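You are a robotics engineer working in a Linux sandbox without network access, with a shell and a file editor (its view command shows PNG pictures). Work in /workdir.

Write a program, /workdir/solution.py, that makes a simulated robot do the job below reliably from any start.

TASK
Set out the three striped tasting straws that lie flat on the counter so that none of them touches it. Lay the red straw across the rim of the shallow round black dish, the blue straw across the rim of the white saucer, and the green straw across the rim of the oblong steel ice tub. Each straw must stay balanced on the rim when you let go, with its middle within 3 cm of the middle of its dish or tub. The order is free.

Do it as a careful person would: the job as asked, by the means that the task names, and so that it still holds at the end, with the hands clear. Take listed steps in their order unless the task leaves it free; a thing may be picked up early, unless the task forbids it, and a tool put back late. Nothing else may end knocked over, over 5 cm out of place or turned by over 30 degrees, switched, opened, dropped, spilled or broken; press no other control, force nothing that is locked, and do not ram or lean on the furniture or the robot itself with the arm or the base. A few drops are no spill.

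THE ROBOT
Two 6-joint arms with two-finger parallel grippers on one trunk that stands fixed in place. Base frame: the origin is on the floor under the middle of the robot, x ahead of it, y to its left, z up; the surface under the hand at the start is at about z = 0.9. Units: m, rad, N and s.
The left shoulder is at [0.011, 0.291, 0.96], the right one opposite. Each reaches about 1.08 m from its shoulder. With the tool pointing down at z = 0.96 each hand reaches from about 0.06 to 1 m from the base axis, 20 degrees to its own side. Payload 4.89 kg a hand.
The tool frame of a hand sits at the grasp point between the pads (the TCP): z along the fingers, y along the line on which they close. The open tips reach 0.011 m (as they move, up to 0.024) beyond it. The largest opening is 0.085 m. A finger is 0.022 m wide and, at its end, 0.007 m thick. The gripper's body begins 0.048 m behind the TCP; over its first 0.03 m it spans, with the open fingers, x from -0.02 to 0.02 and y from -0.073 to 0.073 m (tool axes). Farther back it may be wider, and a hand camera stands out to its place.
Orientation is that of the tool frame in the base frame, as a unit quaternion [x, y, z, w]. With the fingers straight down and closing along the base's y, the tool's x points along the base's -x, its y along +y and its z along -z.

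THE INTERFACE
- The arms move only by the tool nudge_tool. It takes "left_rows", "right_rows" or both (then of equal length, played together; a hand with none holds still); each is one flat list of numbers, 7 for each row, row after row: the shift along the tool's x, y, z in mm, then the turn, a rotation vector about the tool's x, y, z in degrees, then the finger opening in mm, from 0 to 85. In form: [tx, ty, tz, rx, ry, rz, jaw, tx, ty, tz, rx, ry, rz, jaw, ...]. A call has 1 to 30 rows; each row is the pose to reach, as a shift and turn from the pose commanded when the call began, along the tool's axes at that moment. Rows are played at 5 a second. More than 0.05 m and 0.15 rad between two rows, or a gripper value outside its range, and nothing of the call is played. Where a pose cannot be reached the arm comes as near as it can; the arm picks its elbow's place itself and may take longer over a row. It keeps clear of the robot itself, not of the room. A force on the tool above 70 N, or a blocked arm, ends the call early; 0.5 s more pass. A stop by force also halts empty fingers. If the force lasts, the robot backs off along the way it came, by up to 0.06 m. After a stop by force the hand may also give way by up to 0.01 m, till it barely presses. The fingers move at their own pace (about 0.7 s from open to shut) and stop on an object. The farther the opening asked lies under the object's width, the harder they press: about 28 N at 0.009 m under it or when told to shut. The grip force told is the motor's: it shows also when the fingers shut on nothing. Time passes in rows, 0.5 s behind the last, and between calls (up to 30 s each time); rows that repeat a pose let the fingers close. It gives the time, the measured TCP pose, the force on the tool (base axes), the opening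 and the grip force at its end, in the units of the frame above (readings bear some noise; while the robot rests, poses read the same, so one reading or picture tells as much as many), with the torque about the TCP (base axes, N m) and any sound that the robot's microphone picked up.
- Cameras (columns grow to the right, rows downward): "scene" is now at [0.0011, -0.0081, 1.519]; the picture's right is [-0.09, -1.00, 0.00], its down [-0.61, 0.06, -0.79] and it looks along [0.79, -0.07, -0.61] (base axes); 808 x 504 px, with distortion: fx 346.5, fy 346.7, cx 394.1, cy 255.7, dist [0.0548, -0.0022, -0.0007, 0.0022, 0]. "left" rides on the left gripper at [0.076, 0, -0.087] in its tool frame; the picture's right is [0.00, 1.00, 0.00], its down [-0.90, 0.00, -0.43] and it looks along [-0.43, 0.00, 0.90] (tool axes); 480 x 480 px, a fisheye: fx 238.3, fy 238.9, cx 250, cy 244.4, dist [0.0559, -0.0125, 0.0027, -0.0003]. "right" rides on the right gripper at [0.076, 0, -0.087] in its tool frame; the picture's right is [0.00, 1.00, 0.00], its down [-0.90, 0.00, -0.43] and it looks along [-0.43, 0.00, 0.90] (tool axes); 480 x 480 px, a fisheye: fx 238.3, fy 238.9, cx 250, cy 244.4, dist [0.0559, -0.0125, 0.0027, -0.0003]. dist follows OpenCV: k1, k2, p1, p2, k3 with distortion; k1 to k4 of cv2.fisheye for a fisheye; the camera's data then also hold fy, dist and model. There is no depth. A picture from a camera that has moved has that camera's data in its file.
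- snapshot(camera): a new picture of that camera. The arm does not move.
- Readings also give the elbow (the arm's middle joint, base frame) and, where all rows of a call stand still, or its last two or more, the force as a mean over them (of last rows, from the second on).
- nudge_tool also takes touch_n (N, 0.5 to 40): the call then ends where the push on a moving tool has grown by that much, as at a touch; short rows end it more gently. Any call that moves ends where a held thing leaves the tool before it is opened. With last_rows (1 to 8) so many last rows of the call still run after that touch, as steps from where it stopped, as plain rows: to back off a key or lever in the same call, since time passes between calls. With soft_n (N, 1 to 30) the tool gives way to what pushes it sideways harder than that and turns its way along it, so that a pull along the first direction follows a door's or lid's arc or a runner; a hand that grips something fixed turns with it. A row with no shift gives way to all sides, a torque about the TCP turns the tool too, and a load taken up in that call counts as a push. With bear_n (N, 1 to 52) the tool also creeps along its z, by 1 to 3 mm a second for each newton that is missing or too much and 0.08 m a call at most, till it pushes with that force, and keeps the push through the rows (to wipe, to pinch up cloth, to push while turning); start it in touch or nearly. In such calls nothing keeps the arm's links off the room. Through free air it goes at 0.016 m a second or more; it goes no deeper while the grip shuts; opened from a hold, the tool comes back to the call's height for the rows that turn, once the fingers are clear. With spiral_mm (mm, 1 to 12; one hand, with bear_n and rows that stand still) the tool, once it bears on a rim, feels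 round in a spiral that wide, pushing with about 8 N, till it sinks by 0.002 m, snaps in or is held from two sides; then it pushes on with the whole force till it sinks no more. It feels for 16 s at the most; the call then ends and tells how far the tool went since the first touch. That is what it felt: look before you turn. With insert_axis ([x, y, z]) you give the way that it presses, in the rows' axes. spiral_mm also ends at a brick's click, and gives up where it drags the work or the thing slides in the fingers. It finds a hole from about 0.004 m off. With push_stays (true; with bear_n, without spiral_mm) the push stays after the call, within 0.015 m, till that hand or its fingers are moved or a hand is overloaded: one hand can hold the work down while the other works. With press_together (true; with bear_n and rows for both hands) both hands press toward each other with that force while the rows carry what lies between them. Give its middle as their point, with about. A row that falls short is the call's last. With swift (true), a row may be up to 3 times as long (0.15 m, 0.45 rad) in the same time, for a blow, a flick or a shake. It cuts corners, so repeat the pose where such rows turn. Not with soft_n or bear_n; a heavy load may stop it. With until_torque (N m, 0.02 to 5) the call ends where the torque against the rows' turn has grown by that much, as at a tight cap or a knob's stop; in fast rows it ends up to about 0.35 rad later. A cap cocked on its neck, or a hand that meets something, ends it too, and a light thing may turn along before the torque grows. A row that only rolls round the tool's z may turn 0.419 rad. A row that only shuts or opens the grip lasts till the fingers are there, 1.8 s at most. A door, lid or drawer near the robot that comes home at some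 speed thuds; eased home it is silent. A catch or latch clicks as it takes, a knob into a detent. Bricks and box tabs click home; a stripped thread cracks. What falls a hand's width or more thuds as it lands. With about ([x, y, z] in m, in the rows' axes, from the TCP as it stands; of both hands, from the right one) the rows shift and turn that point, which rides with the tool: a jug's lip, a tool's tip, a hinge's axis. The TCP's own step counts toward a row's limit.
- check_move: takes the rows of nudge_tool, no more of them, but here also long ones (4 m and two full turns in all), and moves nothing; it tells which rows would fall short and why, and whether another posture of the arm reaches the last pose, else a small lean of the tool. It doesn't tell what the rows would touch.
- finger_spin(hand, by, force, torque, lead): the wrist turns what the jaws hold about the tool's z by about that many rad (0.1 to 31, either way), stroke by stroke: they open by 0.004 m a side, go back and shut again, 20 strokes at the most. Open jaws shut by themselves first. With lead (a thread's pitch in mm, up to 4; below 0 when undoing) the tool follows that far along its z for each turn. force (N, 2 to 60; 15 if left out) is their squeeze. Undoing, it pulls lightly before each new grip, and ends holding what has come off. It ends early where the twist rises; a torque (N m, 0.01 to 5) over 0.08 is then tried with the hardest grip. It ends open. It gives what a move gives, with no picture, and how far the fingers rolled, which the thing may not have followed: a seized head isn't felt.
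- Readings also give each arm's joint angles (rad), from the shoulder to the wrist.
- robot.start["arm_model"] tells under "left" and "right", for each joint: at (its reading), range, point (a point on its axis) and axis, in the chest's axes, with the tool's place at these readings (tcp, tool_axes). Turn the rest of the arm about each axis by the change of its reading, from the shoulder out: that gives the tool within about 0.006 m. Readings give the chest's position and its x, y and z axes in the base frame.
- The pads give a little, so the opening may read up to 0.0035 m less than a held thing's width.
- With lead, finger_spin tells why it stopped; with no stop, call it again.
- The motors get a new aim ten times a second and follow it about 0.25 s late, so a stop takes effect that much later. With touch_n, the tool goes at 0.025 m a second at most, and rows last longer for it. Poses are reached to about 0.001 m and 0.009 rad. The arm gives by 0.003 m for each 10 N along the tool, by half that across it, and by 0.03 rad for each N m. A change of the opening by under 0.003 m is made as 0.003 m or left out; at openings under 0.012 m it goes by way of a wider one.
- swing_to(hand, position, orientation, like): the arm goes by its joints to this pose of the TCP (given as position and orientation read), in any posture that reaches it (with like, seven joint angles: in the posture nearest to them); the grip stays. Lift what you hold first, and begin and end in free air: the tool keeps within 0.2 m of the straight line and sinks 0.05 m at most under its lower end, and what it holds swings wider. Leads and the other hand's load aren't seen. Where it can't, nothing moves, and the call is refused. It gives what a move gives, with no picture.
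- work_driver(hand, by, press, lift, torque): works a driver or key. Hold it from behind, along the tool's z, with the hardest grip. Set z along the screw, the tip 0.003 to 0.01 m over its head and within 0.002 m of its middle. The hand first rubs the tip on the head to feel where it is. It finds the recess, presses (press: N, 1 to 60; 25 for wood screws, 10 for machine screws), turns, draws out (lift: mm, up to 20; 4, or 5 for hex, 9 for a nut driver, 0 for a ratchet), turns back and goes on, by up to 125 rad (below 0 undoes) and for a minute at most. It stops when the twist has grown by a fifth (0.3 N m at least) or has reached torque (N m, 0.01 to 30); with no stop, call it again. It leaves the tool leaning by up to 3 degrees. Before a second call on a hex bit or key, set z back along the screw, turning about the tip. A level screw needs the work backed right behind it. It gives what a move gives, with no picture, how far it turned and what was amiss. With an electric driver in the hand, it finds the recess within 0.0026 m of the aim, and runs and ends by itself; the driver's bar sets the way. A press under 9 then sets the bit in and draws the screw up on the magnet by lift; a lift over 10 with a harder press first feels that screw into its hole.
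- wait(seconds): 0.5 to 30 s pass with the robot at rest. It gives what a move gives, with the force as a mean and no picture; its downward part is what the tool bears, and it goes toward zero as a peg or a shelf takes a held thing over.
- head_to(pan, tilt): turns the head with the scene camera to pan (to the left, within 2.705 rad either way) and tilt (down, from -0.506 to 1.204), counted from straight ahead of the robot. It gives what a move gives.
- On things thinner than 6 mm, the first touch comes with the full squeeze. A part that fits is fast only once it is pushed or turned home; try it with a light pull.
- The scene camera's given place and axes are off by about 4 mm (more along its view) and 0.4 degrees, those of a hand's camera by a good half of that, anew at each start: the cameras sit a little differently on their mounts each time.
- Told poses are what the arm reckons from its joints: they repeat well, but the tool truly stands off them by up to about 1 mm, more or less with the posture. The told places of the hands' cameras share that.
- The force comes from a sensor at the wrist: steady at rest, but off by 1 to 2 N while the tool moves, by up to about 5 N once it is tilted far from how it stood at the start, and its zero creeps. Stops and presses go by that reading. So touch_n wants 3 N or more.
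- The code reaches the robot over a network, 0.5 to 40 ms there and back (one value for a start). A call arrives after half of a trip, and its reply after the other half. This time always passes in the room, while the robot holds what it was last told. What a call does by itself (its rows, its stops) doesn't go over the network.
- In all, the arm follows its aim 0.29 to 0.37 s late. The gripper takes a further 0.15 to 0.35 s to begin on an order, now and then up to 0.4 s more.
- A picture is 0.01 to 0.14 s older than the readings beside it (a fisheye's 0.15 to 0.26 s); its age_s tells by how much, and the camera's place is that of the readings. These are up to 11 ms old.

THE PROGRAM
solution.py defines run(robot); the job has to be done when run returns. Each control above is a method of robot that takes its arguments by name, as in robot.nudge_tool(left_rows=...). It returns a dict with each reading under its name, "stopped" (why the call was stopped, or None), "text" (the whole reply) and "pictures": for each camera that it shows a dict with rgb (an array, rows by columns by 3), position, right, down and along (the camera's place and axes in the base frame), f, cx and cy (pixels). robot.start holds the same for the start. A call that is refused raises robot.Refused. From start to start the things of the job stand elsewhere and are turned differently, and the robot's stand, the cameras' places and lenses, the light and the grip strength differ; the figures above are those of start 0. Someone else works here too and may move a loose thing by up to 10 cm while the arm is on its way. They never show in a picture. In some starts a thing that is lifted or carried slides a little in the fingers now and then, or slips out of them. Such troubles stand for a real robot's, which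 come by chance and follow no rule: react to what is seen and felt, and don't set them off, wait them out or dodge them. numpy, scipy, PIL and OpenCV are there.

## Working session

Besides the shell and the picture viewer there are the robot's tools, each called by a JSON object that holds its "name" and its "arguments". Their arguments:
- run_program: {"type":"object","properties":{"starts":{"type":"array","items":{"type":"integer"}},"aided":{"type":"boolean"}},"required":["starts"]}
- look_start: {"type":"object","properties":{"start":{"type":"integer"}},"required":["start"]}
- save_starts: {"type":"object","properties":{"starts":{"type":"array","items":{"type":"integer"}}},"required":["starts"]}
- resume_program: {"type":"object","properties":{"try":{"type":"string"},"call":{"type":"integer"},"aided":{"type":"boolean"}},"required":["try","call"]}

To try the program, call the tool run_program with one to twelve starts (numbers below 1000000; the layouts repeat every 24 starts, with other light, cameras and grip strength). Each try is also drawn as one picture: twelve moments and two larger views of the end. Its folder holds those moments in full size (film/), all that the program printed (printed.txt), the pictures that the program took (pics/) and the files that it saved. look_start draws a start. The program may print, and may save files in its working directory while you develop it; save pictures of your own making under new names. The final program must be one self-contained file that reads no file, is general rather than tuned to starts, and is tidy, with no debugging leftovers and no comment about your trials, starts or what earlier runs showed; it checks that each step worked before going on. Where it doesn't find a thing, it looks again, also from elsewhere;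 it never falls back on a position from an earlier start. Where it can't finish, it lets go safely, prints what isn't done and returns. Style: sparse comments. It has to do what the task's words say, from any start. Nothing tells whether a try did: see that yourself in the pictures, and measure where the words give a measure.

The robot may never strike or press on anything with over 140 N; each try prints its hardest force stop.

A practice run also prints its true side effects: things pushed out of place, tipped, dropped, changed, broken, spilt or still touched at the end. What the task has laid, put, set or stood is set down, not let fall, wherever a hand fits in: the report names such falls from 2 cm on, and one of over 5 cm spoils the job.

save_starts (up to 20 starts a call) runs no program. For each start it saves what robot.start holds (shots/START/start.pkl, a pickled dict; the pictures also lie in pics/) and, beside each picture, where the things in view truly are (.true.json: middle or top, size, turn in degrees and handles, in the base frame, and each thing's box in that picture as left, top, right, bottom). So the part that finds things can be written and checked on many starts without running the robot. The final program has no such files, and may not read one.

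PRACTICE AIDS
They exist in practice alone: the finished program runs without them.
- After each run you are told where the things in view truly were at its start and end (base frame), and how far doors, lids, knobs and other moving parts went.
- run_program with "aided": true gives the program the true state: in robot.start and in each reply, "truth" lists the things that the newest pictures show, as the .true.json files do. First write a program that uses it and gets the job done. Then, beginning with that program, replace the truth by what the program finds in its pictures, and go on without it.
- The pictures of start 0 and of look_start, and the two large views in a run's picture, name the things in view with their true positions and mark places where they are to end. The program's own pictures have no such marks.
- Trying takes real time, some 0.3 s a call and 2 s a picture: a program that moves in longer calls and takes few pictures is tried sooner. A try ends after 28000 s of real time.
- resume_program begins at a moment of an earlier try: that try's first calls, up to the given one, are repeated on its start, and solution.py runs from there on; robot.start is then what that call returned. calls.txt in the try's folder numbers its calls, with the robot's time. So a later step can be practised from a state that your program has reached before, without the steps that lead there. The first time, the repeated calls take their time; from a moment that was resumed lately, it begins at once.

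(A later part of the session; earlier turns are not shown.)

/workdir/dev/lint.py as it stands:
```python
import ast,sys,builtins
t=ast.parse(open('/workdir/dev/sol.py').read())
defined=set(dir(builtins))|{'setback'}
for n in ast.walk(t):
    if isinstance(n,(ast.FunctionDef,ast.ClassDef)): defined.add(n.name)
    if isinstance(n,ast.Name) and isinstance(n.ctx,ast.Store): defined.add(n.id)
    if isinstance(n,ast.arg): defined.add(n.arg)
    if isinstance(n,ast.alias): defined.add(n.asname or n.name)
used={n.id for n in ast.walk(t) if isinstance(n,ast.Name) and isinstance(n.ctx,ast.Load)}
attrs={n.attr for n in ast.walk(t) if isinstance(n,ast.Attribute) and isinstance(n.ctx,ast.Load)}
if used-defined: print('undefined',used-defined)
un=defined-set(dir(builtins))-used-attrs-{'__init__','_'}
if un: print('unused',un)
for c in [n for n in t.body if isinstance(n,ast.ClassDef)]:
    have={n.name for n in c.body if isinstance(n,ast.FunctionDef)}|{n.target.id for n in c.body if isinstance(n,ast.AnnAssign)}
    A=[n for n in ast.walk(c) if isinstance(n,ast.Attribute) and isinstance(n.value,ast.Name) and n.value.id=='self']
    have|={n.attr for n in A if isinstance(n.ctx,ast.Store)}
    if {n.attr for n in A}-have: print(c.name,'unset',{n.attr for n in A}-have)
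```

```bash
cd /workdir; cat dev/build.sh; cat dev/control.py
```

```text
#!/bin/bash
cd /workdir
if [ "$1" = final ]; then cat dev/vision.py dev/control.py | grep -v '^ *LOG(' > solution.py
else cat dev/vision.py dev/control.py dev/debug.py > solution.py; fi
cat dev/vision.py dev/control.py | grep -v '^ *LOG(' > dev/sol.py
python3 -m py_compile solution.py dev/sol.py
python3 dev/lint.py


def finger_offset(view):
    """Where, along the tool's y, the middle between the fingers appears."""
    position, turn = view.tool
    step = 0.0002
    z, y = np.meshgrid(np.arange(0.002, 0.022, 0.001), np.arange(-150, 151) * step, indexing="ij")
    rgb, _ = view.sample(position + np.dstack([np.full_like(y, 0.011), y, z]) @ turn.as_matrix().T)
    slope = np.gradient(blur(np.minimum(rgb.mean(axis=2), 0.7), 1.5), axis=1)
    reach, shifts = np.arange(25, 110), np.arange(-30, 31)
    mirror = [-np.sum(slope[:, 150 + s + reach] * slope[:, 150 + s - reach]) for s in shifts]
    return shifts[np.argmax(mirror)] * step


# ---------------------------------------------------------------- moving

FINGER_TIP = 0.0245
# Heights over the grip point, and how thick a finger with its linkage is there.
FINGER_PROFILE = ((0.003, 0.023, 0.047), (0.0075, 0.015, 0.048))
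CAMERA_OUT = 0.076
ARM_GIVE = 0.0003
EASY_REACH = 0.93
OPEN_MM = 14.0
# Both stay close to the straw's width, as shut fingers would crush the paper.
TOUCH_MM, GRIP_MM = 5.5, 4.5
USUAL_YAW = -np.pi / 2
MID_YAW = np.radians(-110)
CARRY_Z = COUNTER_Z + 0.068
MOST_TRIES = 12


class Setback(Exception):
    """A step did not work."""


def orientation(yaw, pitch=0.0, lean=0.0):
    """Fingers down, the tool's x along yaw and rising by pitch, leaning about that axis."""
    return Rotation.from_euler("ZYX", [yaw, -pitch, np.pi + lean])


def wrist_yaw(yaw):
    """Of the two headings of a line, the one that suits the right wrist."""
    return (yaw - MID_YAW + np.pi / 2) % np.pi + MID_YAW - np.pi / 2


class Hand:
    """One arm, steered by the point between its fingertips."""

    def __init__(self, robot, side):
        self.robot, self.side, self.reading = robot, side, robot.start
        self.jaw = min(85.0, self.width)
        self.shoulder = np.array(robot.start["arm_model"][side]["point"][0])
        self.offsets = []
        self.eye_shift = np.zeros(3)

    def read(self, name):
        return self.reading[f"{self.side}_{name}"]

    @property
    def position(self):
        return np.array(self.read("position"))

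    @property
    def turn(self):
        return Rotation.from_quat(self.read("orientation"))

    @property
    def tip(self):
        return self.position + self.turn.apply([0, 0, FINGER_TIP])

    @property
    def push(self):
        return self.read("contact_force")[2]

    @property
    def width(self):
        return 1000 * self.read("grip_width")

    @property
    def holding(self):
        return self.jaw < OPEN_MM and self.read("grasp_force") > 1.0

    def to_tool(self, straw):
        middle, axis = self.turn.inv().apply([straw.middle - self.tip, straw.axis])
        return Straw(middle, axis * np.sign(axis[0]))

    def from_tool(self, straw):
        return Straw(self.tip + self.turn.apply(straw.middle), self.turn.apply(straw.axis))

    def row(self, tip, turn):
        back = self.turn.inv()
        shift = back.apply(tip - turn.apply([0, 0, FINGER_TIP]) - self.position)
        return np.concatenate([1000 * shift, (back * turn).as_rotvec(degrees=True)])

    def play(self, rows, **options):
        held = self.holding
        flat = [float(value) for row in rows for value in (*row, self.jaw)]
        self.reading = self.robot.nudge_tool(**{f"{self.side}_rows": flat}, **options)
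        if held and not self.holding:
            raise Setback("it slipped out of the fingers")
        return self.reading["stopped"]

    def rest(self, rows=3):
        self.play(np.zeros((rows, 6)))

    def set_jaw(self, opening):
        self.jaw = opening
        self.rest(5)

    def grip(self):
        """Centres the straw with two light touches, then takes it; tells whether it is held."""
        touches = 0
        for _ in range(10):
            self.set_jaw(TOUCH_MM)
            LOG("gripped", TOUCH_MM, self.push, self.read("grip_width"), self.read("grasp_force"))
            if self.read("grasp_force") > 3 and self.width < TOUCH_MM:
                return True
            touches += self.holding or self.width < 2000 * STRAW_RADIUS + 0.15
            self.set_jaw(OPEN_MM)
            if touches == 2:
                break
        self.set_jaw(GRIP_MM)
        LOG("gripped", GRIP_MM, self.push, self.read("grip_width"), self.read("grasp_force"))
        if not self.holding or self.width > 8:
            self.set_jaw(OPEN_MM)
        return self.holding

    def shift(self, offset, step, settle=0, **options):
        """A short straight move; tells whether it was stopped."""
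        count = int(np.clip(np.ceil(np.linalg.norm(offset) / step), 1, 30 - settle))
        shares = np.minimum(np.arange(1, count + settle + 1) / count, 1)
        return self.play(np.outer(shares, self.row(self.tip + offset, self.turn)), **options)

    def move(self, tip, turn, step=0.03, tolerance=0.004):
        if (self.turn.inv() * turn).magnitude() > 2.4:
            self.move((self.tip + tip) / 2, orientation(MID_YAW), step, 0.05)
        for _ in range(4):
            row = self.row(tip, turn)
            count = int(max(np.linalg.norm(row[:3]) / (1000 * step), np.linalg.norm(row[3:]) / 7)) + 1
            stopped = self.play(np.outer(np.minimum(np.arange(1, count + 3) / count, 1)[:30], row))
            miss = np.linalg.norm(self.tip - tip) + 0.1 * (self.turn.inv() * turn).magnitude()
            if stopped or miss < tolerance:
                break
        if miss > tolerance + 0.003:
            raise Setback(f"the {self.side} hand did not get there ({stopped or 'out of reach'})")

    def reaches(self, tip, turn):
        outward = unit(at_height(tip - self.shoulder, 0))
        row = [float(value) for value in (*self.row(tip + 0.015 * outward, turn), self.jaw)]
        return "fall short" not in self.robot.check_move(**{f"{self.side}_rows": row})["text"]

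    def least_lean(self, tip, yaw, pitch=0.0):
        """The smallest lean with which the hand reaches a point, or None."""
        outward = tip - self.shoulder
        for lean in np.radians([0, 4, 8, 14, 21, 28]) * np.sign(outward @ heading(yaw + np.pi / 2)):
            if self.reaches(tip, orientation(yaw, pitch, lean)):
                return lean
        return None

    def rise(self, z):
        if self.tip[2] < z - 0.005:
            self.shift((z - self.tip[2]) * UP, 0.015)

    def ease_off(self, free_push, gap):
        self.shift((gap + ARM_GIVE * max(self.push - free_push, 0)) * UP, 0.002)

    def feel_down(self, distance, gap):
        """Goes down gently; at a touch it backs off by a gap and gives the height of what it met."""
        free = self.push
        if not self.shift(-distance * UP, 0.0008, touch_n=3) and self.push - free < 1:
            return None
        height = self.tip[2]
        self.ease_off(free, gap)
        return height

    def look(self):
        picture = self.robot.snapshot(camera=self.side)["pictures"][self.side]
        tool = (self.position, self.turn)
        if self.jaw == OPEN_MM:
            self.offsets.append(finger_offset(View(picture, tool)))
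            self.eye_shift[1] = -np.median(self.offsets)
        return View(picture, tool, self.eye_shift)


# ---------------------------------------------------------------- the job

def finger_room(spot, yaw, other):
    """The gap between the open gripper at a spot and another straw or a rim."""
    height = other.middle[2] - spot[2]
    half_width = OPEN_MM / 2000 + np.interp(height, *FINGER_PROFILE)
    u, v = np.meshgrid(np.linspace(-0.014, 0.014, 5), np.linspace(-half_width, half_width, 21))
    gap = np.abs(other.distance(spot + np.outer(u, heading(yaw)) + np.outer(v, heading(yaw + np.pi / 2)))).min()
    return max(gap, -height)


def roomiest_grip(straw, others, shoulder):
    """The point nearest to a straw's middle that is in easy reach and leaves the open fingers room."""
    options = []
    for u in np.linspace(-0.09, 0.09, 37):
        for v in np.linspace(-0.003, 0.003, 13):
            spot = straw.middle + u * straw.axis + v * heading(straw.yaw + np.pi / 2)
            outside = min([0.02] + [finger_room(spot, straw.yaw, other) for other in others])
            room = min(outside, OPEN_MM / 2000 - abs(v))
            stretch = max(np.linalg.norm((spot - shoulder)[:2]) - EASY_REACH, 0)
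            options.append((min(room, 0.005) + 0.2 * room + 0.04 * outside - 0.02 * abs(u) - 0.1 * stretch, spot))
    return max(options, key=lambda option: option[0])[1]


def lies_across(straw, vessel):
    offset = straw.middle - vessel.middle
    level = abs(straw.axis[2]) < 0.04 and abs(offset[2] - STRAW_RADIUS) < 0.008
    return level and np.linalg.norm(offset[:2]) < 0.021 and vessel.distance(straw.ends).min() > 0.003


class Job:
    def __init__(self, robot):
        self.robot = robot
        self.hand = Hand(robot, "right")
        self.straws, self.vessels = {}, {}
        self.sachets = np.empty((0, 3))
        self.held = None
        self.lowered = set()
        self.tries = dict.fromkeys(TARGETS, 0)
        self.tried_yaws = {colour: [] for colour in TARGETS}

    def prepare(self):
        with suppress(Setback):
            Hand(self.robot, "left").move(np.array([0.36, 0.68, COUNTER_Z + 0.28]), orientation(np.pi), 0.045, 0.05)
        self.hand.reading = self.robot.head_to(pan=-0.04, tilt=0.75)
        self.hand.set_jaw(OPEN_MM)

    def stand_back(self):
        with suppress(Setback):
            self.hand.rise(COUNTER_Z + 0.09)
            self.hand.move(np.array([0.42, -0.45, COUNTER_Z + 0.22]), orientation(USUAL_YAW), 0.045, 0.05)

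    def overview(self):
        self.stand_back()
        view = View(self.robot.snapshot(camera="scene")["pictures"]["scene"])
        for colour, kind in TARGETS.items():
            spotted = spot_straws(view, colour, at_height(WORK_CENTRE, COUNTER_Z + STRAW_RADIUS), WORK_HALF)
            self.straws[colour] = next((straw for straw in spotted if straw.score > 0.024), None)
            self.vessels[kind] = find_vessel(view, kind, WORK_CENTRE, WORK_HALF, 0.42)
        self.sachets = spot_sachets(view)
        LOG("overview", self.straws, self.vessels)

    def look_from(self, spot, height, yaw=USUAL_YAW):
        """A picture with the hand's camera over a spot, or as near to that as the arm gets."""
        tip, turn = at_height(spot, COUNTER_Z + height) - CAMERA_OUT * heading(yaw), orientation(yaw)
        inward = unit(at_height(self.hand.shoulder - tip, 0))
        for _ in range(12):
            if self.hand.reaches(tip, turn):
                break
            tip = tip + 0.03 * inward
        self.hand.rise(COUNTER_Z + 0.11)
        self.hand.move(tip, turn, 0.04, 0.02)
        return self.hand.look()

    def vantage_points(self, hint):
        spots = [WORK_CENTRE + (x, y) for x in (-0.12, 0.12) for y in (-0.25, 0, 0.25)]
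        if hint is None:
            return spots
        return [hint.middle[:2]] + sorted(spots, key=lambda spot: np.linalg.norm(spot - hint.middle[:2]))

    def sightings(self, last, find, name, half):
        """Where a thing may be: as last seen, then as seen from one vantage point after another."""
        yield last
        for spot in self.vantage_points(last):
            LOG("search", spot)
            yield find(self.look_from(spot, 0.18), name, at_height(spot, COUNTER_Z + 0.015), (half, half))

    def locate_vessel(self, kind):
        """The vessel, once a picture from right above it bears out an earlier one."""
        for vessel in self.sightings(self.vessels[kind], find_vessel, kind, 0.18):
            for _ in range(3):
                if not vessel:
                    break
                view = self.look_from(vessel.middle, 0.14)
                expected, vessel = vessel, find_vessel(view, kind, vessel.middle, (0.13, 0.13))
                LOG("vessel", kind, vessel)
                if vessel and vessel.matches(expected, 0.022):
                    self.vessels[kind] = vessel
                    return vessel
        self.vessels[kind] = None
        raise Setback(f"the {kind} is not to be seen")

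    def locate_straw(self, colour):
        """The straw, measured from right above it, and that picture."""
        for straw in self.sightings(self.straws[colour], find_straw, colour, 0.28):
            for needed in (WHOLE, WHOLE, 0.6):
                if not straw:
                    break
                view = self.look_from(straw.middle, straw.ends[:, 2].max() - COUNTER_Z + 0.115, wrist_yaw(straw.yaw))
                expected, straw = straw, find_straw(view, colour, straw.middle, (0.22, 0.22))
                LOG("locate", colour, straw)
                if straw and straw.score > needed and straw.matches(expected, 0.05):
                    self.straws[colour] = straw
                    return straw, view
        self.straws[colour] = None
        raise Setback("it is not to be seen")

    def hover(self, colour, straw, spot):
        """Goes close over a spot of the straw; gives the straw as measured from there, and the hand's orientation."""
        hand, yaw = self.hand, wrist_yaw(straw.yaw)
        slope = np.arctan(straw.axis[2] / (straw.axis @ heading(yaw)))
        for pitch in [0.0] if straw.flat else [slope, slope / 2, 0.0]:
            lean = hand.least_lean(spot + 0.03 * UP, yaw, pitch)
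            if lean is not None:
                break
        else:
            raise Setback("it is out of reach")
        hand.move(at_height(spot, max(spot[2] + 0.03, COUNTER_Z + 0.065)), orientation(yaw, pitch, lean))
        hand.move(spot + 0.02 * UP, orientation(yaw, pitch, lean), 0.015)
        near = measure_straw(hand.look(), colour, straw)
        LOG("hover", colour, near, straw.flat, hand.eye_shift)
        if not near or straw.distance(near.middle) > 0.008 or abs(near.axis @ straw.axis) < 0.995:
            raise Setback("it is not where it was seen")
        if near.score < WHOLE:
            near.middle += ((straw.middle - near.middle) @ near.axis) * near.axis
        if not near.matches(straw, 0.02):
            raise Setback("it is not where it was seen")
        return near, orientation(yaw + np.arctan(np.tan(near.yaw - yaw)), pitch, lean)

    def make_room(self, straw, neighbour):
        """Slides the open fingers along a straw, so that one of them pushes the straw beside it out of the way."""
        hand, yaw = self.hand, wrist_yaw(straw.yaw)
        side, options = heading(yaw + np.pi / 2), []
        for way in (heading(yaw), -heading(yaw)):
            butt = min(neighbour.ends - straw.middle, key=lambda end: end @ way)
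            shift = np.clip(abs(butt @ side) - (OPEN_MM + 7) / 2000, -0.002, 0.003) * np.sign(butt @ side)
            start, stop = (straw.middle + shift * side + u * way for u in (butt @ way - 0.027, -0.015))
            path = np.linspace(start - 0.02 * way, stop + (STRAW_LENGTH + 0.02) * way)
            clear = min([0.01] + [vessel.distance(path).min() for vessel in self.vessels.values() if vessel])
            options.append((clear + 0.02 * butt @ way, start, stop))
        _, start, stop = max(options, key=lambda option: option[0])
        LOG("make room", straw, neighbour, start, stop)
        hand.rise(CARRY_Z)
        hand.move(at_height(start, CARRY_Z), orientation(yaw))
        hand.shift((COUNTER_Z + 0.012 - CARRY_Z) * UP, 0.004, touch_n=3)
        hand.move(at_height(start, hand.tip[2]), orientation(yaw), 0.01, 0.0012)
        hand.feel_down(0.016, 0.001)
        if hand.tip[2] < COUNTER_Z + STRAW_RADIUS:
            hand.shift(at_height(stop - start, 0), 0.005, touch_n=3)

    def pick(self, colour, straw, view):
        hand = self.hand
        neighbours = [find_straw(view, other, straw.middle, (0.2, 0.2)) for other in TARGETS if other != colour]
        others = [thing for thing in (*neighbours, *self.vessels.values()) if thing]
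        near, turn = self.hover(colour, straw, roomiest_grip(straw, others, hand.shoulder))
        side = heading(near.yaw + np.pi / 2)
        for neighbour in filter(None, neighbours):
            neighbour.middle += ((near.middle - straw.middle) @ side) * side
        spot = roomiest_grip(near, others, hand.shoulder)
        LOG("grip", spot - near.middle)
        for neighbour in filter(None, neighbours):
            if straw.flat and neighbour.flat and finger_room(spot, near.yaw, neighbour) < STRAW_RADIUS + 0.0008:
                self.make_room(near, neighbour)
                raise Setback("another straw had to be pushed aside")

        depth = COUNTER_Z + STRAW_RADIUS if straw.flat else spot[2]
        hand.move(at_height(spot, depth + 0.007), turn, 0.01, 0.0012)
        floor = hand.feel_down(0.013, 0.0002) if straw.flat else hand.feel_down(0.012, 0.0006)
        LOG("touch", bool(floor), hand.tip, hand.push, spot)
        if floor and floor > depth + (0 if straw.flat else 0.002):
            raise Setback("the fingers did not get round it")
        if floor and straw.flat:
            hand.eye_shift[2] += spot[2] - STRAW_RADIUS - min(floor, COUNTER_Z + 0.001)
        if not hand.grip():
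            raise Setback("the grip failed")
        if hand.read("grasp_force") > 15:
            print(f"The {colour} straw was squeezed with {hand.read('grasp_force'):.0f} N and may be crushed.")
        self.held = hand.to_tool(near)
        self.lowered.discard(colour)
        hand.shift(0.012 * UP, 0.003, settle=2)

    def check_hold(self, colour):
        """Measures anew how the straw sits in the fingers; gives the picture."""
        hand = self.hand
        if not hand.holding:
            raise Setback("it slipped out of the fingers")
        view = hand.look()
        straw = measure_straw(view, colour, hand.from_tool(Straw(self.held.middle * (1, 0, 1), np.array([1.0, 0, 0]))))
        if not straw:
            raise Setback("it does not show in the fingers")
        if straw.score > 0.6:
            self.held = hand.to_tool(straw)
        LOG("held", straw, self.held.middle * 1000, self.held.axis, hand.read("grip_width"), hand.read("grasp_force"))
        return view

    def choose_lay(self, colour, vessel):
        """Yaw and lean for laying: both ends well over the rim, clear of other things, and along the counter."""
        others = [thing for name, thing in {**self.straws, **self.vessels}.items() if name not in (colour, vessel.kind)]
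        others = [thing for thing in others if thing and thing.middle[2] > vessel.middle[2] - 0.012]

        def cost(yaw):
            straw = Straw(vessel.middle, heading(yaw))
            overhang = vessel.distance(straw.ends).min()
            room = cdist(self.sachets[:, :2], straw.ends[:, :2]).min(initial=1) - 0.03
            room = min([0.025, room] + [other.distance(straw.points).min() for other in others])
            tried = sum(abs(np.sin(yaw - old)) < 0.3 for old in self.tried_yaws[colour])
            return abs(yaw - USUAL_YAW) + 10 * (overhang < 0.021) - 25 * min(overhang, 0.04) - 60 * room + 0.5 * tried

        for yaw in sorted(wrist_yaw(np.radians(np.arange(0, 180, 5))), key=cost)[:12]:
            lean = self.hand.least_lean(vessel.middle + 0.05 * UP, yaw)
            if lean is not None:
                return yaw, lean
        raise Setback(f"the {vessel.kind} is out of reach")

    def levelling(self, yaw, lean):
        """The hand's orientation in which the held straw is level."""
        return orientation(yaw, 0, lean) * Rotation.from_rotvec([0, np.arcsin(self.held.axis[2]), 0])

    def carry(self, colour):
        """Brings the held straw over its vessel; gives the yaw and lean for laying it."""
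        hand, kind = self.hand, TARGETS[colour]
        hand.rise(CARRY_Z + max(hand.tip[2] - hand.from_tool(self.held).ends[:, 2].min(), 0))
        for _ in range(4):
            vessel = self.vessels[kind] or self.locate_vessel(kind)
            yaw, lean = self.choose_lay(colour, vessel)
            turn = self.levelling(yaw, lean)
            hand.move(at_height(vessel.middle - turn.apply(self.held.middle), hand.tip[2]), turn, 0.02)
            seen = find_vessel(self.check_hold(colour), kind, vessel.middle, (0.06, 0.06), 0.53)
            LOG("over", kind, seen, np.degrees([yaw, lean]))
            if seen and seen.matches(vessel, 0.011):
                self.tried_yaws[colour].append(yaw)
                return yaw, lean
            self.locate_vessel(kind)
        raise Setback(f"the {kind} is not where it was seen")

    def set_down(self, colour, place, yaw, lean):
        """Lowers the held straw's middle onto a place until the support is felt, and lets go."""
        hand = self.hand
        for _ in range(4):
            held, turn = self.held, self.levelling(yaw, lean)
            goal = place + STRAW_RADIUS * UP - turn.apply(held.middle)
            hand.move(at_height(goal, max(hand.tip[2], goal[2] + 0.015)), turn, 0.01)
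            hand.move(goal + 0.004 * UP, turn, 0.006)
            self.check_hold(colour)
            if self.held.matches(held, 0.004 + 0.05 * abs(held.middle[0])):
                break
            hand.shift(0.015 * UP, 0.006)
        else:
            raise Setback("it keeps shifting in the fingers")
        self.lowered.add(colour)
        free = hand.push
        for _ in range(10):
            hand.shift(-0.001 * UP, 0.002, settle=3)
            if hand.push - free > 1.3:
                break
        else:
            raise Setback("nothing was felt under it")
        LOG("rim", hand.tip[2] - goal[2], hand.push - free)
        # Fingers that hold the straw near its end may stand on the rim, and would drag it as they open.
        if abs(self.held.middle[0]) > 0.025:
            hand.ease_off(free, 0.0006)
        self.straws[colour] = hand.from_tool(self.held)
        hand.set_jaw(OPEN_MM)
        hand.shift(turn.apply([0, 0, -0.012]), 0.002)

    def put_back(self, colour):
        """Returns the held straw to where it was picked up."""
        hand, origin = self.hand, self.straws[colour]
        turn = orientation(wrist_yaw(origin.yaw))
        goal = origin.middle - turn.apply(self.held.middle)
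        with suppress(Setback):
            hand.rise(CARRY_Z)
            hand.move(at_height(goal, hand.tip[2]), turn, 0.02)
        with suppress(Setback):
            hand.shift((goal[2] + 0.002 - hand.tip[2]) * UP, 0.003, touch_n=3)
        hand.set_jaw(OPEN_MM)

    def recover(self, colour):
        """Opens fingers that have lost their straw; the search for it then begins under them."""
        hand = self.hand
        with suppress(Setback):
            hand.rest()
        if hand.jaw < OPEN_MM and not hand.holding:
            self.straws[colour] = Straw(at_height(hand.tip, COUNTER_Z + 0.015), hand.turn.apply([1, 0, 0]))
            hand.set_jaw(OPEN_MM)

    def set_out(self, colour):
        """Works on a straw until it has been lowered onto its vessel and is seen to lie across it."""
        hand, kind = self.hand, TARGETS[colour]
        while self.tries[colour] <= MOST_TRIES:
            try:
                if not hand.holding:
                    vessel = self.locate_vessel(kind)
                    straw, view = self.locate_straw(colour)
                    if colour in self.lowered and lies_across(straw, vessel):
                        LOG("DONE", colour)
                        return True
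                    if self.tries[colour] == MOST_TRIES:
                        break
                    self.pick(colour, straw, view)
                yaw, lean = self.carry(colour)
                self.set_down(colour, self.vessels[kind].middle, yaw, lean)
            except (Setback, self.robot.Refused) as setback:
                LOG("SETBACK", setback)
                print(f"Setback with the {colour} straw: {setback}.")
                self.recover(colour)
            self.tries[colour] += 1
        if hand.holding:
            self.put_back(colour)
        return False

    def run(self):
        self.prepare()
        self.overview()
        ahead = {kind: vessel.middle[0] for kind, vessel in self.vessels.items() if vessel}
        order = sorted(TARGETS, key=lambda colour: -ahead.get(TARGETS[colour], 0))
        # The last round only looks, so that it sees all three straws as they are left.
        before = None
        while before != self.tries:
            before = dict(self.tries)
            undone = [colour for colour in order if not self.set_out(colour)]
        self.stand_back()
        for colour in undone:
            print(f"Not done: the {colour} straw is not laid across the {TARGETS[colour]}.")
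        if not undone:
            print("All three straws lie across their rims.")


def run(robot):
    Job(robot).run()
```

```bash
cd /workdir; cat dev/vision.py
```

```text
"""Lays the red, blue and green straws across the black dish, the white saucer and the ice tub."""
from contextlib import suppress
from dataclasses import dataclass

import cv2
import numpy as np
from numpy.lib.stride_tricks import sliding_window_view
from scipy import ndimage, signal
from scipy.spatial.distance import cdist
from scipy.spatial.transform import Rotation

COUNTER_Z = 0.9
STRAW_LENGTH = 0.197
STRAW_RADIUS = 0.003
STRIPE_COUNT = 22
STRIPE_PITCH = STRAW_LENGTH / STRIPE_COUNT
WHOLE = 0.93
CHANNELS = ("red", "green", "blue")
TARGETS = {"red": "dish", "blue": "saucer", "green": "tub"}
RIM_HEIGHT = {"dish": 0.026, "saucer": 0.020, "tub": 0.050}
# Half length, half width and corner radius of each rim.
RIM_SHAPE = {"dish": (0.073, 0.073, 0.073), "saucer": (0.074, 0.074, 0.074), "tub": (0.074, 0.044, 0.012)}
WORK_CENTRE = np.array([0.68, -0.03])
WORK_HALF = (0.40, 0.56)
UP = np.array([0.0, 0.0, 1.0])


def heading(yaw):
    return np.array([np.cos(yaw), np.sin(yaw), 0.0])


def unit(v):
    return v / np.linalg.norm(v)


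def at_height(point, z):
    return np.array([point[0], point[1], z])


@dataclass
class Straw:
    middle: np.ndarray
    axis: np.ndarray
    score: float = 0.0

    @property
    def points(self):
        return self.middle + np.outer(np.linspace(-0.5, 0.5, 21), self.axis) * STRAW_LENGTH

    @property
    def ends(self):
        return self.points[[0, -1]]

    @property
    def yaw(self):
        return np.arctan2(self.axis[1], self.axis[0])

    @property
    def flat(self):
        return abs(self.axis[2]) < 0.02 and self.middle[2] < COUNTER_Z + 0.012

    def distance(self, points):
        """Level distance of points from the straw's axis."""
        offset = points - self.middle
        beyond = np.abs(offset @ heading(self.yaw)) - np.linalg.norm(self.axis[:2]) * STRAW_LENGTH / 2
        return np.hypot(np.maximum(beyond, 0), offset @ heading(self.yaw + np.pi / 2))

    def matches(self, other, tolerance):
        return all(np.linalg.norm(self.ends - end, axis=1).min() < tolerance for end in other.ends)


@dataclass
class Vessel:
    kind: str
    middle: np.ndarray
    yaw: float
    score: float = 0.0

    def distance(self, points):
        """Level distance of points from the rim, negative inside it."""
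        length, width, corner = RIM_SHAPE[self.kind]
        offset = points - self.middle
        u = np.abs(offset @ heading(self.yaw)) - length + corner
        v = np.abs(offset @ heading(self.yaw + np.pi / 2)) - width + corner
        return np.hypot(np.maximum(u, 0), np.maximum(v, 0)) + np.minimum(np.maximum(u, v), 0) - corner

    def matches(self, other, tolerance):
        return np.linalg.norm(self.middle - other.middle) < tolerance and abs(np.sin(self.yaw - other.yaw)) < 0.13


# ---------------------------------------------------------------- seeing

def grid(centre, half, step, yaw=0.0):
    """Points of a level plane; the first index runs along yaw, the second to its left."""
    u, v = (np.arange(-round(h / step), round(h / step) + 1) * step for h in half)
    return centre + u[:, None, None] * heading(yaw) + v[None, :, None] * heading(yaw + np.pi / 2)


def blur(image, sigma):
    return cv2.GaussianBlur(image, (0, 0), sigma)


def correlate(image, kernel):
    return cv2.filter2D(image.astype(np.float32), -1, kernel.astype(np.float32), borderType=cv2.BORDER_CONSTANT)


class View:
    """A picture that is read at points in space, in colours relative to the counter's."""

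    def __init__(self, picture, tool=None, eye_shift=(0, 0, 0)):
        self.picture, self.tool = picture, tool
        self.axes = np.array([picture[name] for name in ("right", "down", "along")], float)
        self.eye = np.array(picture["position"], float)
        self.rgb = np.asarray(picture["rgb"], np.float32)
        if tool:
            self.eye += tool[1].apply(eye_shift)
            patch = grid(at_height(self.eye, COUNTER_Z), (0.2, 0.2), 0.005)
        else:
            patch = grid(at_height(WORK_CENTRE, COUNTER_Z), (0.2, 0.3), 0.005)
        colours, seen = self.sample(patch)
        colours = colours[seen]
        tint = (np.ptp(colours, axis=1) + 20) / (colours.max(axis=1) + 1)
        self.rgb = self.rgb / np.maximum(np.median(colours[tint <= np.median(tint)], axis=0), 1)

    def pixels(self, points):
        x, y, z = np.moveaxis((points - self.eye) @ self.axes.T, -1, 0)
        k = self.picture["dist"]
        radius = np.hypot(x, y) + 1e-9
        angle = np.arctan2(radius, z)
        if self.picture["model"] == "fisheye":
            scale = angle * np.polyval([k[3], k[2], k[1], k[0], 1], angle ** 2) / radius
            u, v = x * scale, y * scale
        else:
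            x, y = x / np.maximum(z, 0.05), y / np.maximum(z, 0.05)
            r2 = x * x + y * y
            scale = np.polyval([k[4], k[1], k[0], 1], r2)
            u = x * scale + 2 * k[2] * x * y + k[3] * (r2 + 2 * x * x)
            v = y * scale + 2 * k[3] * x * y + k[2] * (r2 + 2 * y * y)
        column = self.picture["cx"] + self.picture["f"] * u
        row = self.picture["cy"] + self.picture["fy"] * v
        return column.astype(np.float32), row.astype(np.float32), angle

    def behind_gripper(self, points):
        position, turn = self.tool
        eye = turn.inv().apply(self.eye - position)
        ray = (points - self.eye) @ turn.as_matrix()
        crossing = eye + ray * ((0.015 - eye[0]) / np.minimum(ray[..., :1], -1e-6))
        outline = np.interp(np.abs(crossing[..., 1]), [0.019, 0.027, 0.04, 0.08], [0.028, -0.006, -0.008, -0.05])
        return crossing[..., 2] < outline

    def sample(self, points):
        column, row, angle = self.pixels(points)
        height, width = self.rgb.shape[:2]
        seen = (column > 1) & (column < width - 2) & (row > 1) & (row < height - 2) & (angle < 1.05)
        if self.tool:
            seen &= ~self.behind_gripper(points)
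        return cv2.remap(self.rgb, column, row, cv2.INTER_LINEAR, borderMode=cv2.BORDER_REPLICATE), seen


def colourfulness(rgb, colour):
    """How far each pixel leans toward a straw's colour; wood counts as neutral."""
    r, g, b = np.moveaxis(rgb / (rgb.mean(axis=-1, keepdims=True) + 0.25), -1, 0)
    lead = {"red": r - g - np.abs(g - b) / 2, "green": g - (r + b) / 2, "blue": b - np.maximum(r, g)}[colour]
    wood = (r - g > 0.1) & (g - b > 0.07 + 0.2 * (r - g))
    return np.maximum(lead, -0.04) * ~ndimage.binary_dilation(wood)


def spot_straws(view, colour, centre, half, step=0.002):
    """The clearest thin, striped, straw-long lines of a colour on a level plane, best first."""
    points = grid(centre, half, step)
    rgb, seen = view.sample(points)
    grey = rgb.mean(axis=2)
    layers = np.dstack([colourfulness(blur(rgb, 1.3), colour) * seen, grey / (blur(grey, 2) + 0.15)])
    size = int(np.hypot(*grey.shape))
    pivot = (grey.shape[1] // 2, grey.shape[0] // 2)
    flank, stretch = round(0.012 / step), (1, round(2 * STRIPE_PITCH / step))
    found = []
    for degrees in range(0, 180, 2):
        warp = cv2.getRotationMatrix2D(pivot, -degrees, 1)
        warp[:, 2] += np.subtract(size // 2, pivot)
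        tone, shade = cv2.split(cv2.warpAffine(layers, warp, (size, size)))
        tone, stripes = cv2.blur(tone, stretch), cv2.blur(np.abs(shade - np.roll(shade, 2, 0)), stretch)
        beside = np.maximum(np.roll(tone, flank, 1), np.roll(tone, -flank, 1))
        evidence = np.minimum(tone - beside - 2 * np.clip(beside - 0.06, 0, 0.1), 0.4 * stripes - 0.015)
        line = cv2.blur(np.clip(evidence, -0.05, 0.05) + 0.05 * evidence, (1, round(0.19 / step)))
        _, score, _, peak = cv2.minMaxLoc(line)
        column, row = cv2.invertAffineTransform(warp) @ (*peak, 1)
        found.append(Straw(points[0, 0] + (row * step, column * step, 0), heading(np.radians(degrees)), score))
    distinct = []
    for straw in sorted(found, key=lambda s: -s.score):
        known = any(s.distance(straw.middle) <= 0.02 and abs(s.axis @ straw.axis) >= 0.94 for s in distinct)
        if straw.score > 0.008 and not known:
            distinct.append(straw)
    return distinct[:4]


def stripe_peaks(view, colour, guess, step=0.0004):
    """Centres a level line on the stripes near a guess; gives it and the stripes' places and strengths."""
    middle, yaw = guess.middle, guess.yaw
    period = (1, round(STRIPE_PITCH / step) | 1)
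    for reach in (0.009, 0.006, 0.006):
        points = grid(middle, (0.19, reach), step, yaw)
        along, side = (points[:, 0] - middle) @ heading(yaw), (points[0] - middle) @ heading(yaw + np.pi / 2)
        tone = colourfulness(blur(view.sample(points)[0], 1.5), colour)
        mean = cv2.blur(tone, period)
        swing = np.minimum(cv2.blur(np.abs(tone - mean), period), np.maximum(mean, 0))
        weight = np.maximum(swing - 0.4 * swing.max(axis=1, keepdims=True), 0) + 1e-9
        centres, trust = weight @ side / weight.sum(axis=1), np.minimum(swing.max(axis=1), 0.08) + 1e-6
        fit = np.zeros(2)
        for scale in (0.004, 0.002, 0.001, 0.001):
            misfit = (centres - np.polyval(fit, along)) / scale
            fit = np.polyfit(along, centres, 1, w=trust / (1 + misfit ** 2 + (along / 0.11) ** 8))
        middle, yaw = middle + fit[1] * heading(yaw + np.pi / 2), yaw + np.arctan(fit[0])
    strip = view.sample(grid(middle, (0.19, 0.0016), step, yaw))[0]
    profile = ndimage.gaussian_filter1d(colourfulness(blur(strip, 1.5), colour).mean(axis=1), 2)
    peaks, info = signal.find_peaks(profile, height=0.03, prominence=0.015, wlen=2 * period[1])
    return middle, heading(yaw), along[peaks], info["prominences"]


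def fit_spacing(numbers, places, weights=1.0):
    """Perspective law place = (a * number + b) / (c * number + 1) of evenly spaced marks."""
    terms = np.array([numbers, np.ones(len(numbers)), -numbers * places])
    return np.linalg.lstsq((terms * weights).T, places * weights, rcond=None)[0]


def number_stripes(places, strengths):
    """Grows an evenly spaced chain from the clearest five peaks; gives its numbers and places."""
    if len(places) < 8:
        return np.empty(0), np.empty(0)
    gaps = sliding_window_view(np.diff(places), 4)
    even = (gaps.max(axis=1) < 1.3 * gaps.min(axis=1)) & (np.abs(np.log(gaps.mean(axis=1) / STRIPE_PITCH)) < 0.6)
    seed = np.argmax(even * sliding_window_view(strengths, 5).min(axis=1))
    if not even[seed]:
        return np.empty(0), np.empty(0)
    chain = {n: seed + n for n in range(5)}
    for way in (1, -1):
        last = number = 4 if way > 0 else 0
        while abs(number - last) < 6:
            number += way
            numbers, peaks = np.array(list(chain.items())).T
            a, b, c = fit_spacing(numbers, places[peaks], strengths[peaks])
            expected, before = ((a * n + b) / max(c * n + 1, 0.1) for n in (number, number - way))
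            peak = np.argmin(np.abs(places - expected))
            if abs(places[peak] - expected) < 0.22 * abs(expected - before) and peak not in chain.values():
                chain[number], last = peak, number
    numbers, peaks = np.array(sorted(chain.items())).T
    windows = [(numbers >= n) & (numbers < n + STRIPE_COUNT) for n in numbers]
    kept = max(windows, key=lambda window: strengths[peaks[window]].sum())
    kept &= np.isin(numbers + 1, numbers) | np.isin(numbers - 1, numbers)
    return numbers[kept], places[peaks[kept]]


def measure_straw(view, colour, guess):
    """The straw in space from the perspective of its stripes; its score is the share of it that shows."""
    middle, along, places, strengths = stripe_peaks(view, colour, guess)
    numbers, places = number_stripes(places, strengths)
    if len(numbers) < 7:
        return None
    on_and_between = np.stack([places[1:], (places[1:] + places[:-1]) / 2])
    stripe, paper = np.median(view.sample(middle + on_and_between[..., None] * along)[0], axis=1)
    if stripe.sum() > 0.85 * paper.sum() or CHANNELS[np.argmax(stripe / (paper + 0.01))] != colour:
        return None
    sight = middle - view.eye
    down = sight - (sight @ along) * along
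    slopes = (places + sight @ along) / np.linalg.norm(down)
    good = np.ones(len(numbers), bool)
    for _ in range(3):
        a, b, c = fit_spacing(numbers[good], slopes[good])
        misfit = np.abs(a * numbers + b - slopes * (c * numbers + 1)) / np.hypot(a, c)
        good = misfit < max(3 * np.median(misfit), 0.04)
    if np.median(misfit) > 0.06:
        return None
    depth, number = STRIPE_PITCH / np.hypot(a, c), (numbers[0] + numbers[-1]) / 2
    surface = view.eye + depth * ((a * number + b) * along + (c * number + 1) * unit(down))
    centre, axis = surface + STRAW_RADIUS * unit(a * unit(down) - c * along), unit(a * along + c * unit(down))
    return complete_straw(view, Straw(centre, axis, (numbers[-1] - numbers[0] + 1) / STRIPE_COUNT), guess)


def complete_straw(view, part, guess):
    """Adds the missing length at the end that runs out of sight, else as the guess has it."""
    if part.score > WHOLE:
        return part
    slack = (1 - part.score) * STRAW_LENGTH / 2
    beyond = np.outer([-1, 1], part.axis) * (STRAW_LENGTH / 2 - slack + 2 * STRIPE_PITCH)
    behind, ahead = view.sample(part.middle + beyond[None])[1][0]
    if behind == ahead:
        shift = np.clip((guess.middle - part.middle) @ part.axis, -slack, slack)
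    else:
        shift = slack if behind else -slack
    return Straw(part.middle + shift * part.axis, part.axis, part.score)


def find_straw(view, colour, centre, half):
    measured = (measure_straw(view, colour, guess) for guess in spot_straws(view, colour, centre, half))
    return next((straw for straw in measured if straw and -0.015 < straw.middle[2] - COUNTER_Z < 0.1), None)


def spot_sachets(view):
    """Points on the sachets in the sugar caddy, which stands higher than any rim."""
    points = grid(at_height(WORK_CENTRE, COUNTER_Z + 0.075), WORK_HALF, 0.005)
    rgb, seen = view.sample(points)
    return points[ndimage.binary_opening(seen & (colourfulness(rgb, "red") > 0.4), np.ones((3, 3)))]


def looks_like(kind, rgb, rough):
    """Whether the pixels inside an outline have a vessel's shade and texture."""
    grey = rgb.mean(axis=1)
    dark, bright = np.mean(grey < 0.4), np.mean(grey > 1.25)
    vivid = np.mean(np.ptp(rgb, axis=1) > 0.15 + 0.3 * grey)
    if kind == "dish":
        return dark > 0.6 and vivid < 0.15
    if kind == "saucer":
        return dark < 0.15 and vivid < 0.15
    return dark < 0.47 and bright < 0.25 and vivid < 0.08 and np.median(grey) < 1 and rough.mean() > 0.7


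def find_vessel(view, kind, centre, half, least=0.57, step=0.002):
    """Matches the rim's outline to the edges on the plane of the rim."""
    margin = 0.096
    points = grid(at_height(centre, COUNTER_Z + RIM_HEIGHT[kind]), np.add(half, margin), step / 2)
    rgb, seen = view.sample(points)
    gu, gv = np.gradient(np.log(blur(rgb.mean(axis=2), 1.0) + 0.15))
    energy, grain = blur(gu * gu + gv * gv, 1.5), 0.012 ** 2
    edges = [(blur(part, 1.5) / (energy + grain) * seen)[::2, ::2] for part in (gu * gu - gv * gv, 2 * gu * gv)]
    points, rgb, seen, rough = (layer[::2, ::2] for layer in (points, blur(rgb, 1.5), seen, energy > grain))

    stencil = grid(np.zeros(3), (margin, margin), step)
    yaws = np.radians(np.arange(0, 180, 3)) if kind == "tub" else [0.0]
    matches = []
    for yaw in yaws:
        distance = Vessel(kind, np.zeros(3), yaw).distance(stencil)
        nu, nv = np.gradient(distance, step)
        # Weighted so that short sides count as much as long ones.
        outline = np.exp(-0.5 * (distance / 0.0015) ** 2) * (nu * stencil[..., 0] + nv * stencil[..., 1])
        outline /= outline.sum()
        match = correlate(edges[0], outline * (nu * nu - nv * nv)) + correlate(edges[1], outline * 2 * nu * nv)
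        matches.append(match / np.maximum(correlate(seen, outline), 0.7))
    score = np.max(matches, axis=0) * np.all(np.abs(points[..., :2] - centre[:2]) <= half, axis=2)
    peaks = zip(*np.nonzero((score > least) & (score == ndimage.maximum_filter(score, 11))))
    for peak in sorted(peaks, key=lambda p: -score[p]):
        vessel = Vessel(kind, points[peak], yaws[np.argmax([match[peak] for match in matches])], score[peak])
        inside = seen & (vessel.distance(points) < -0.004)
        if looks_like(kind, rgb[inside], rough[inside]):
            return vessel
    return None
```

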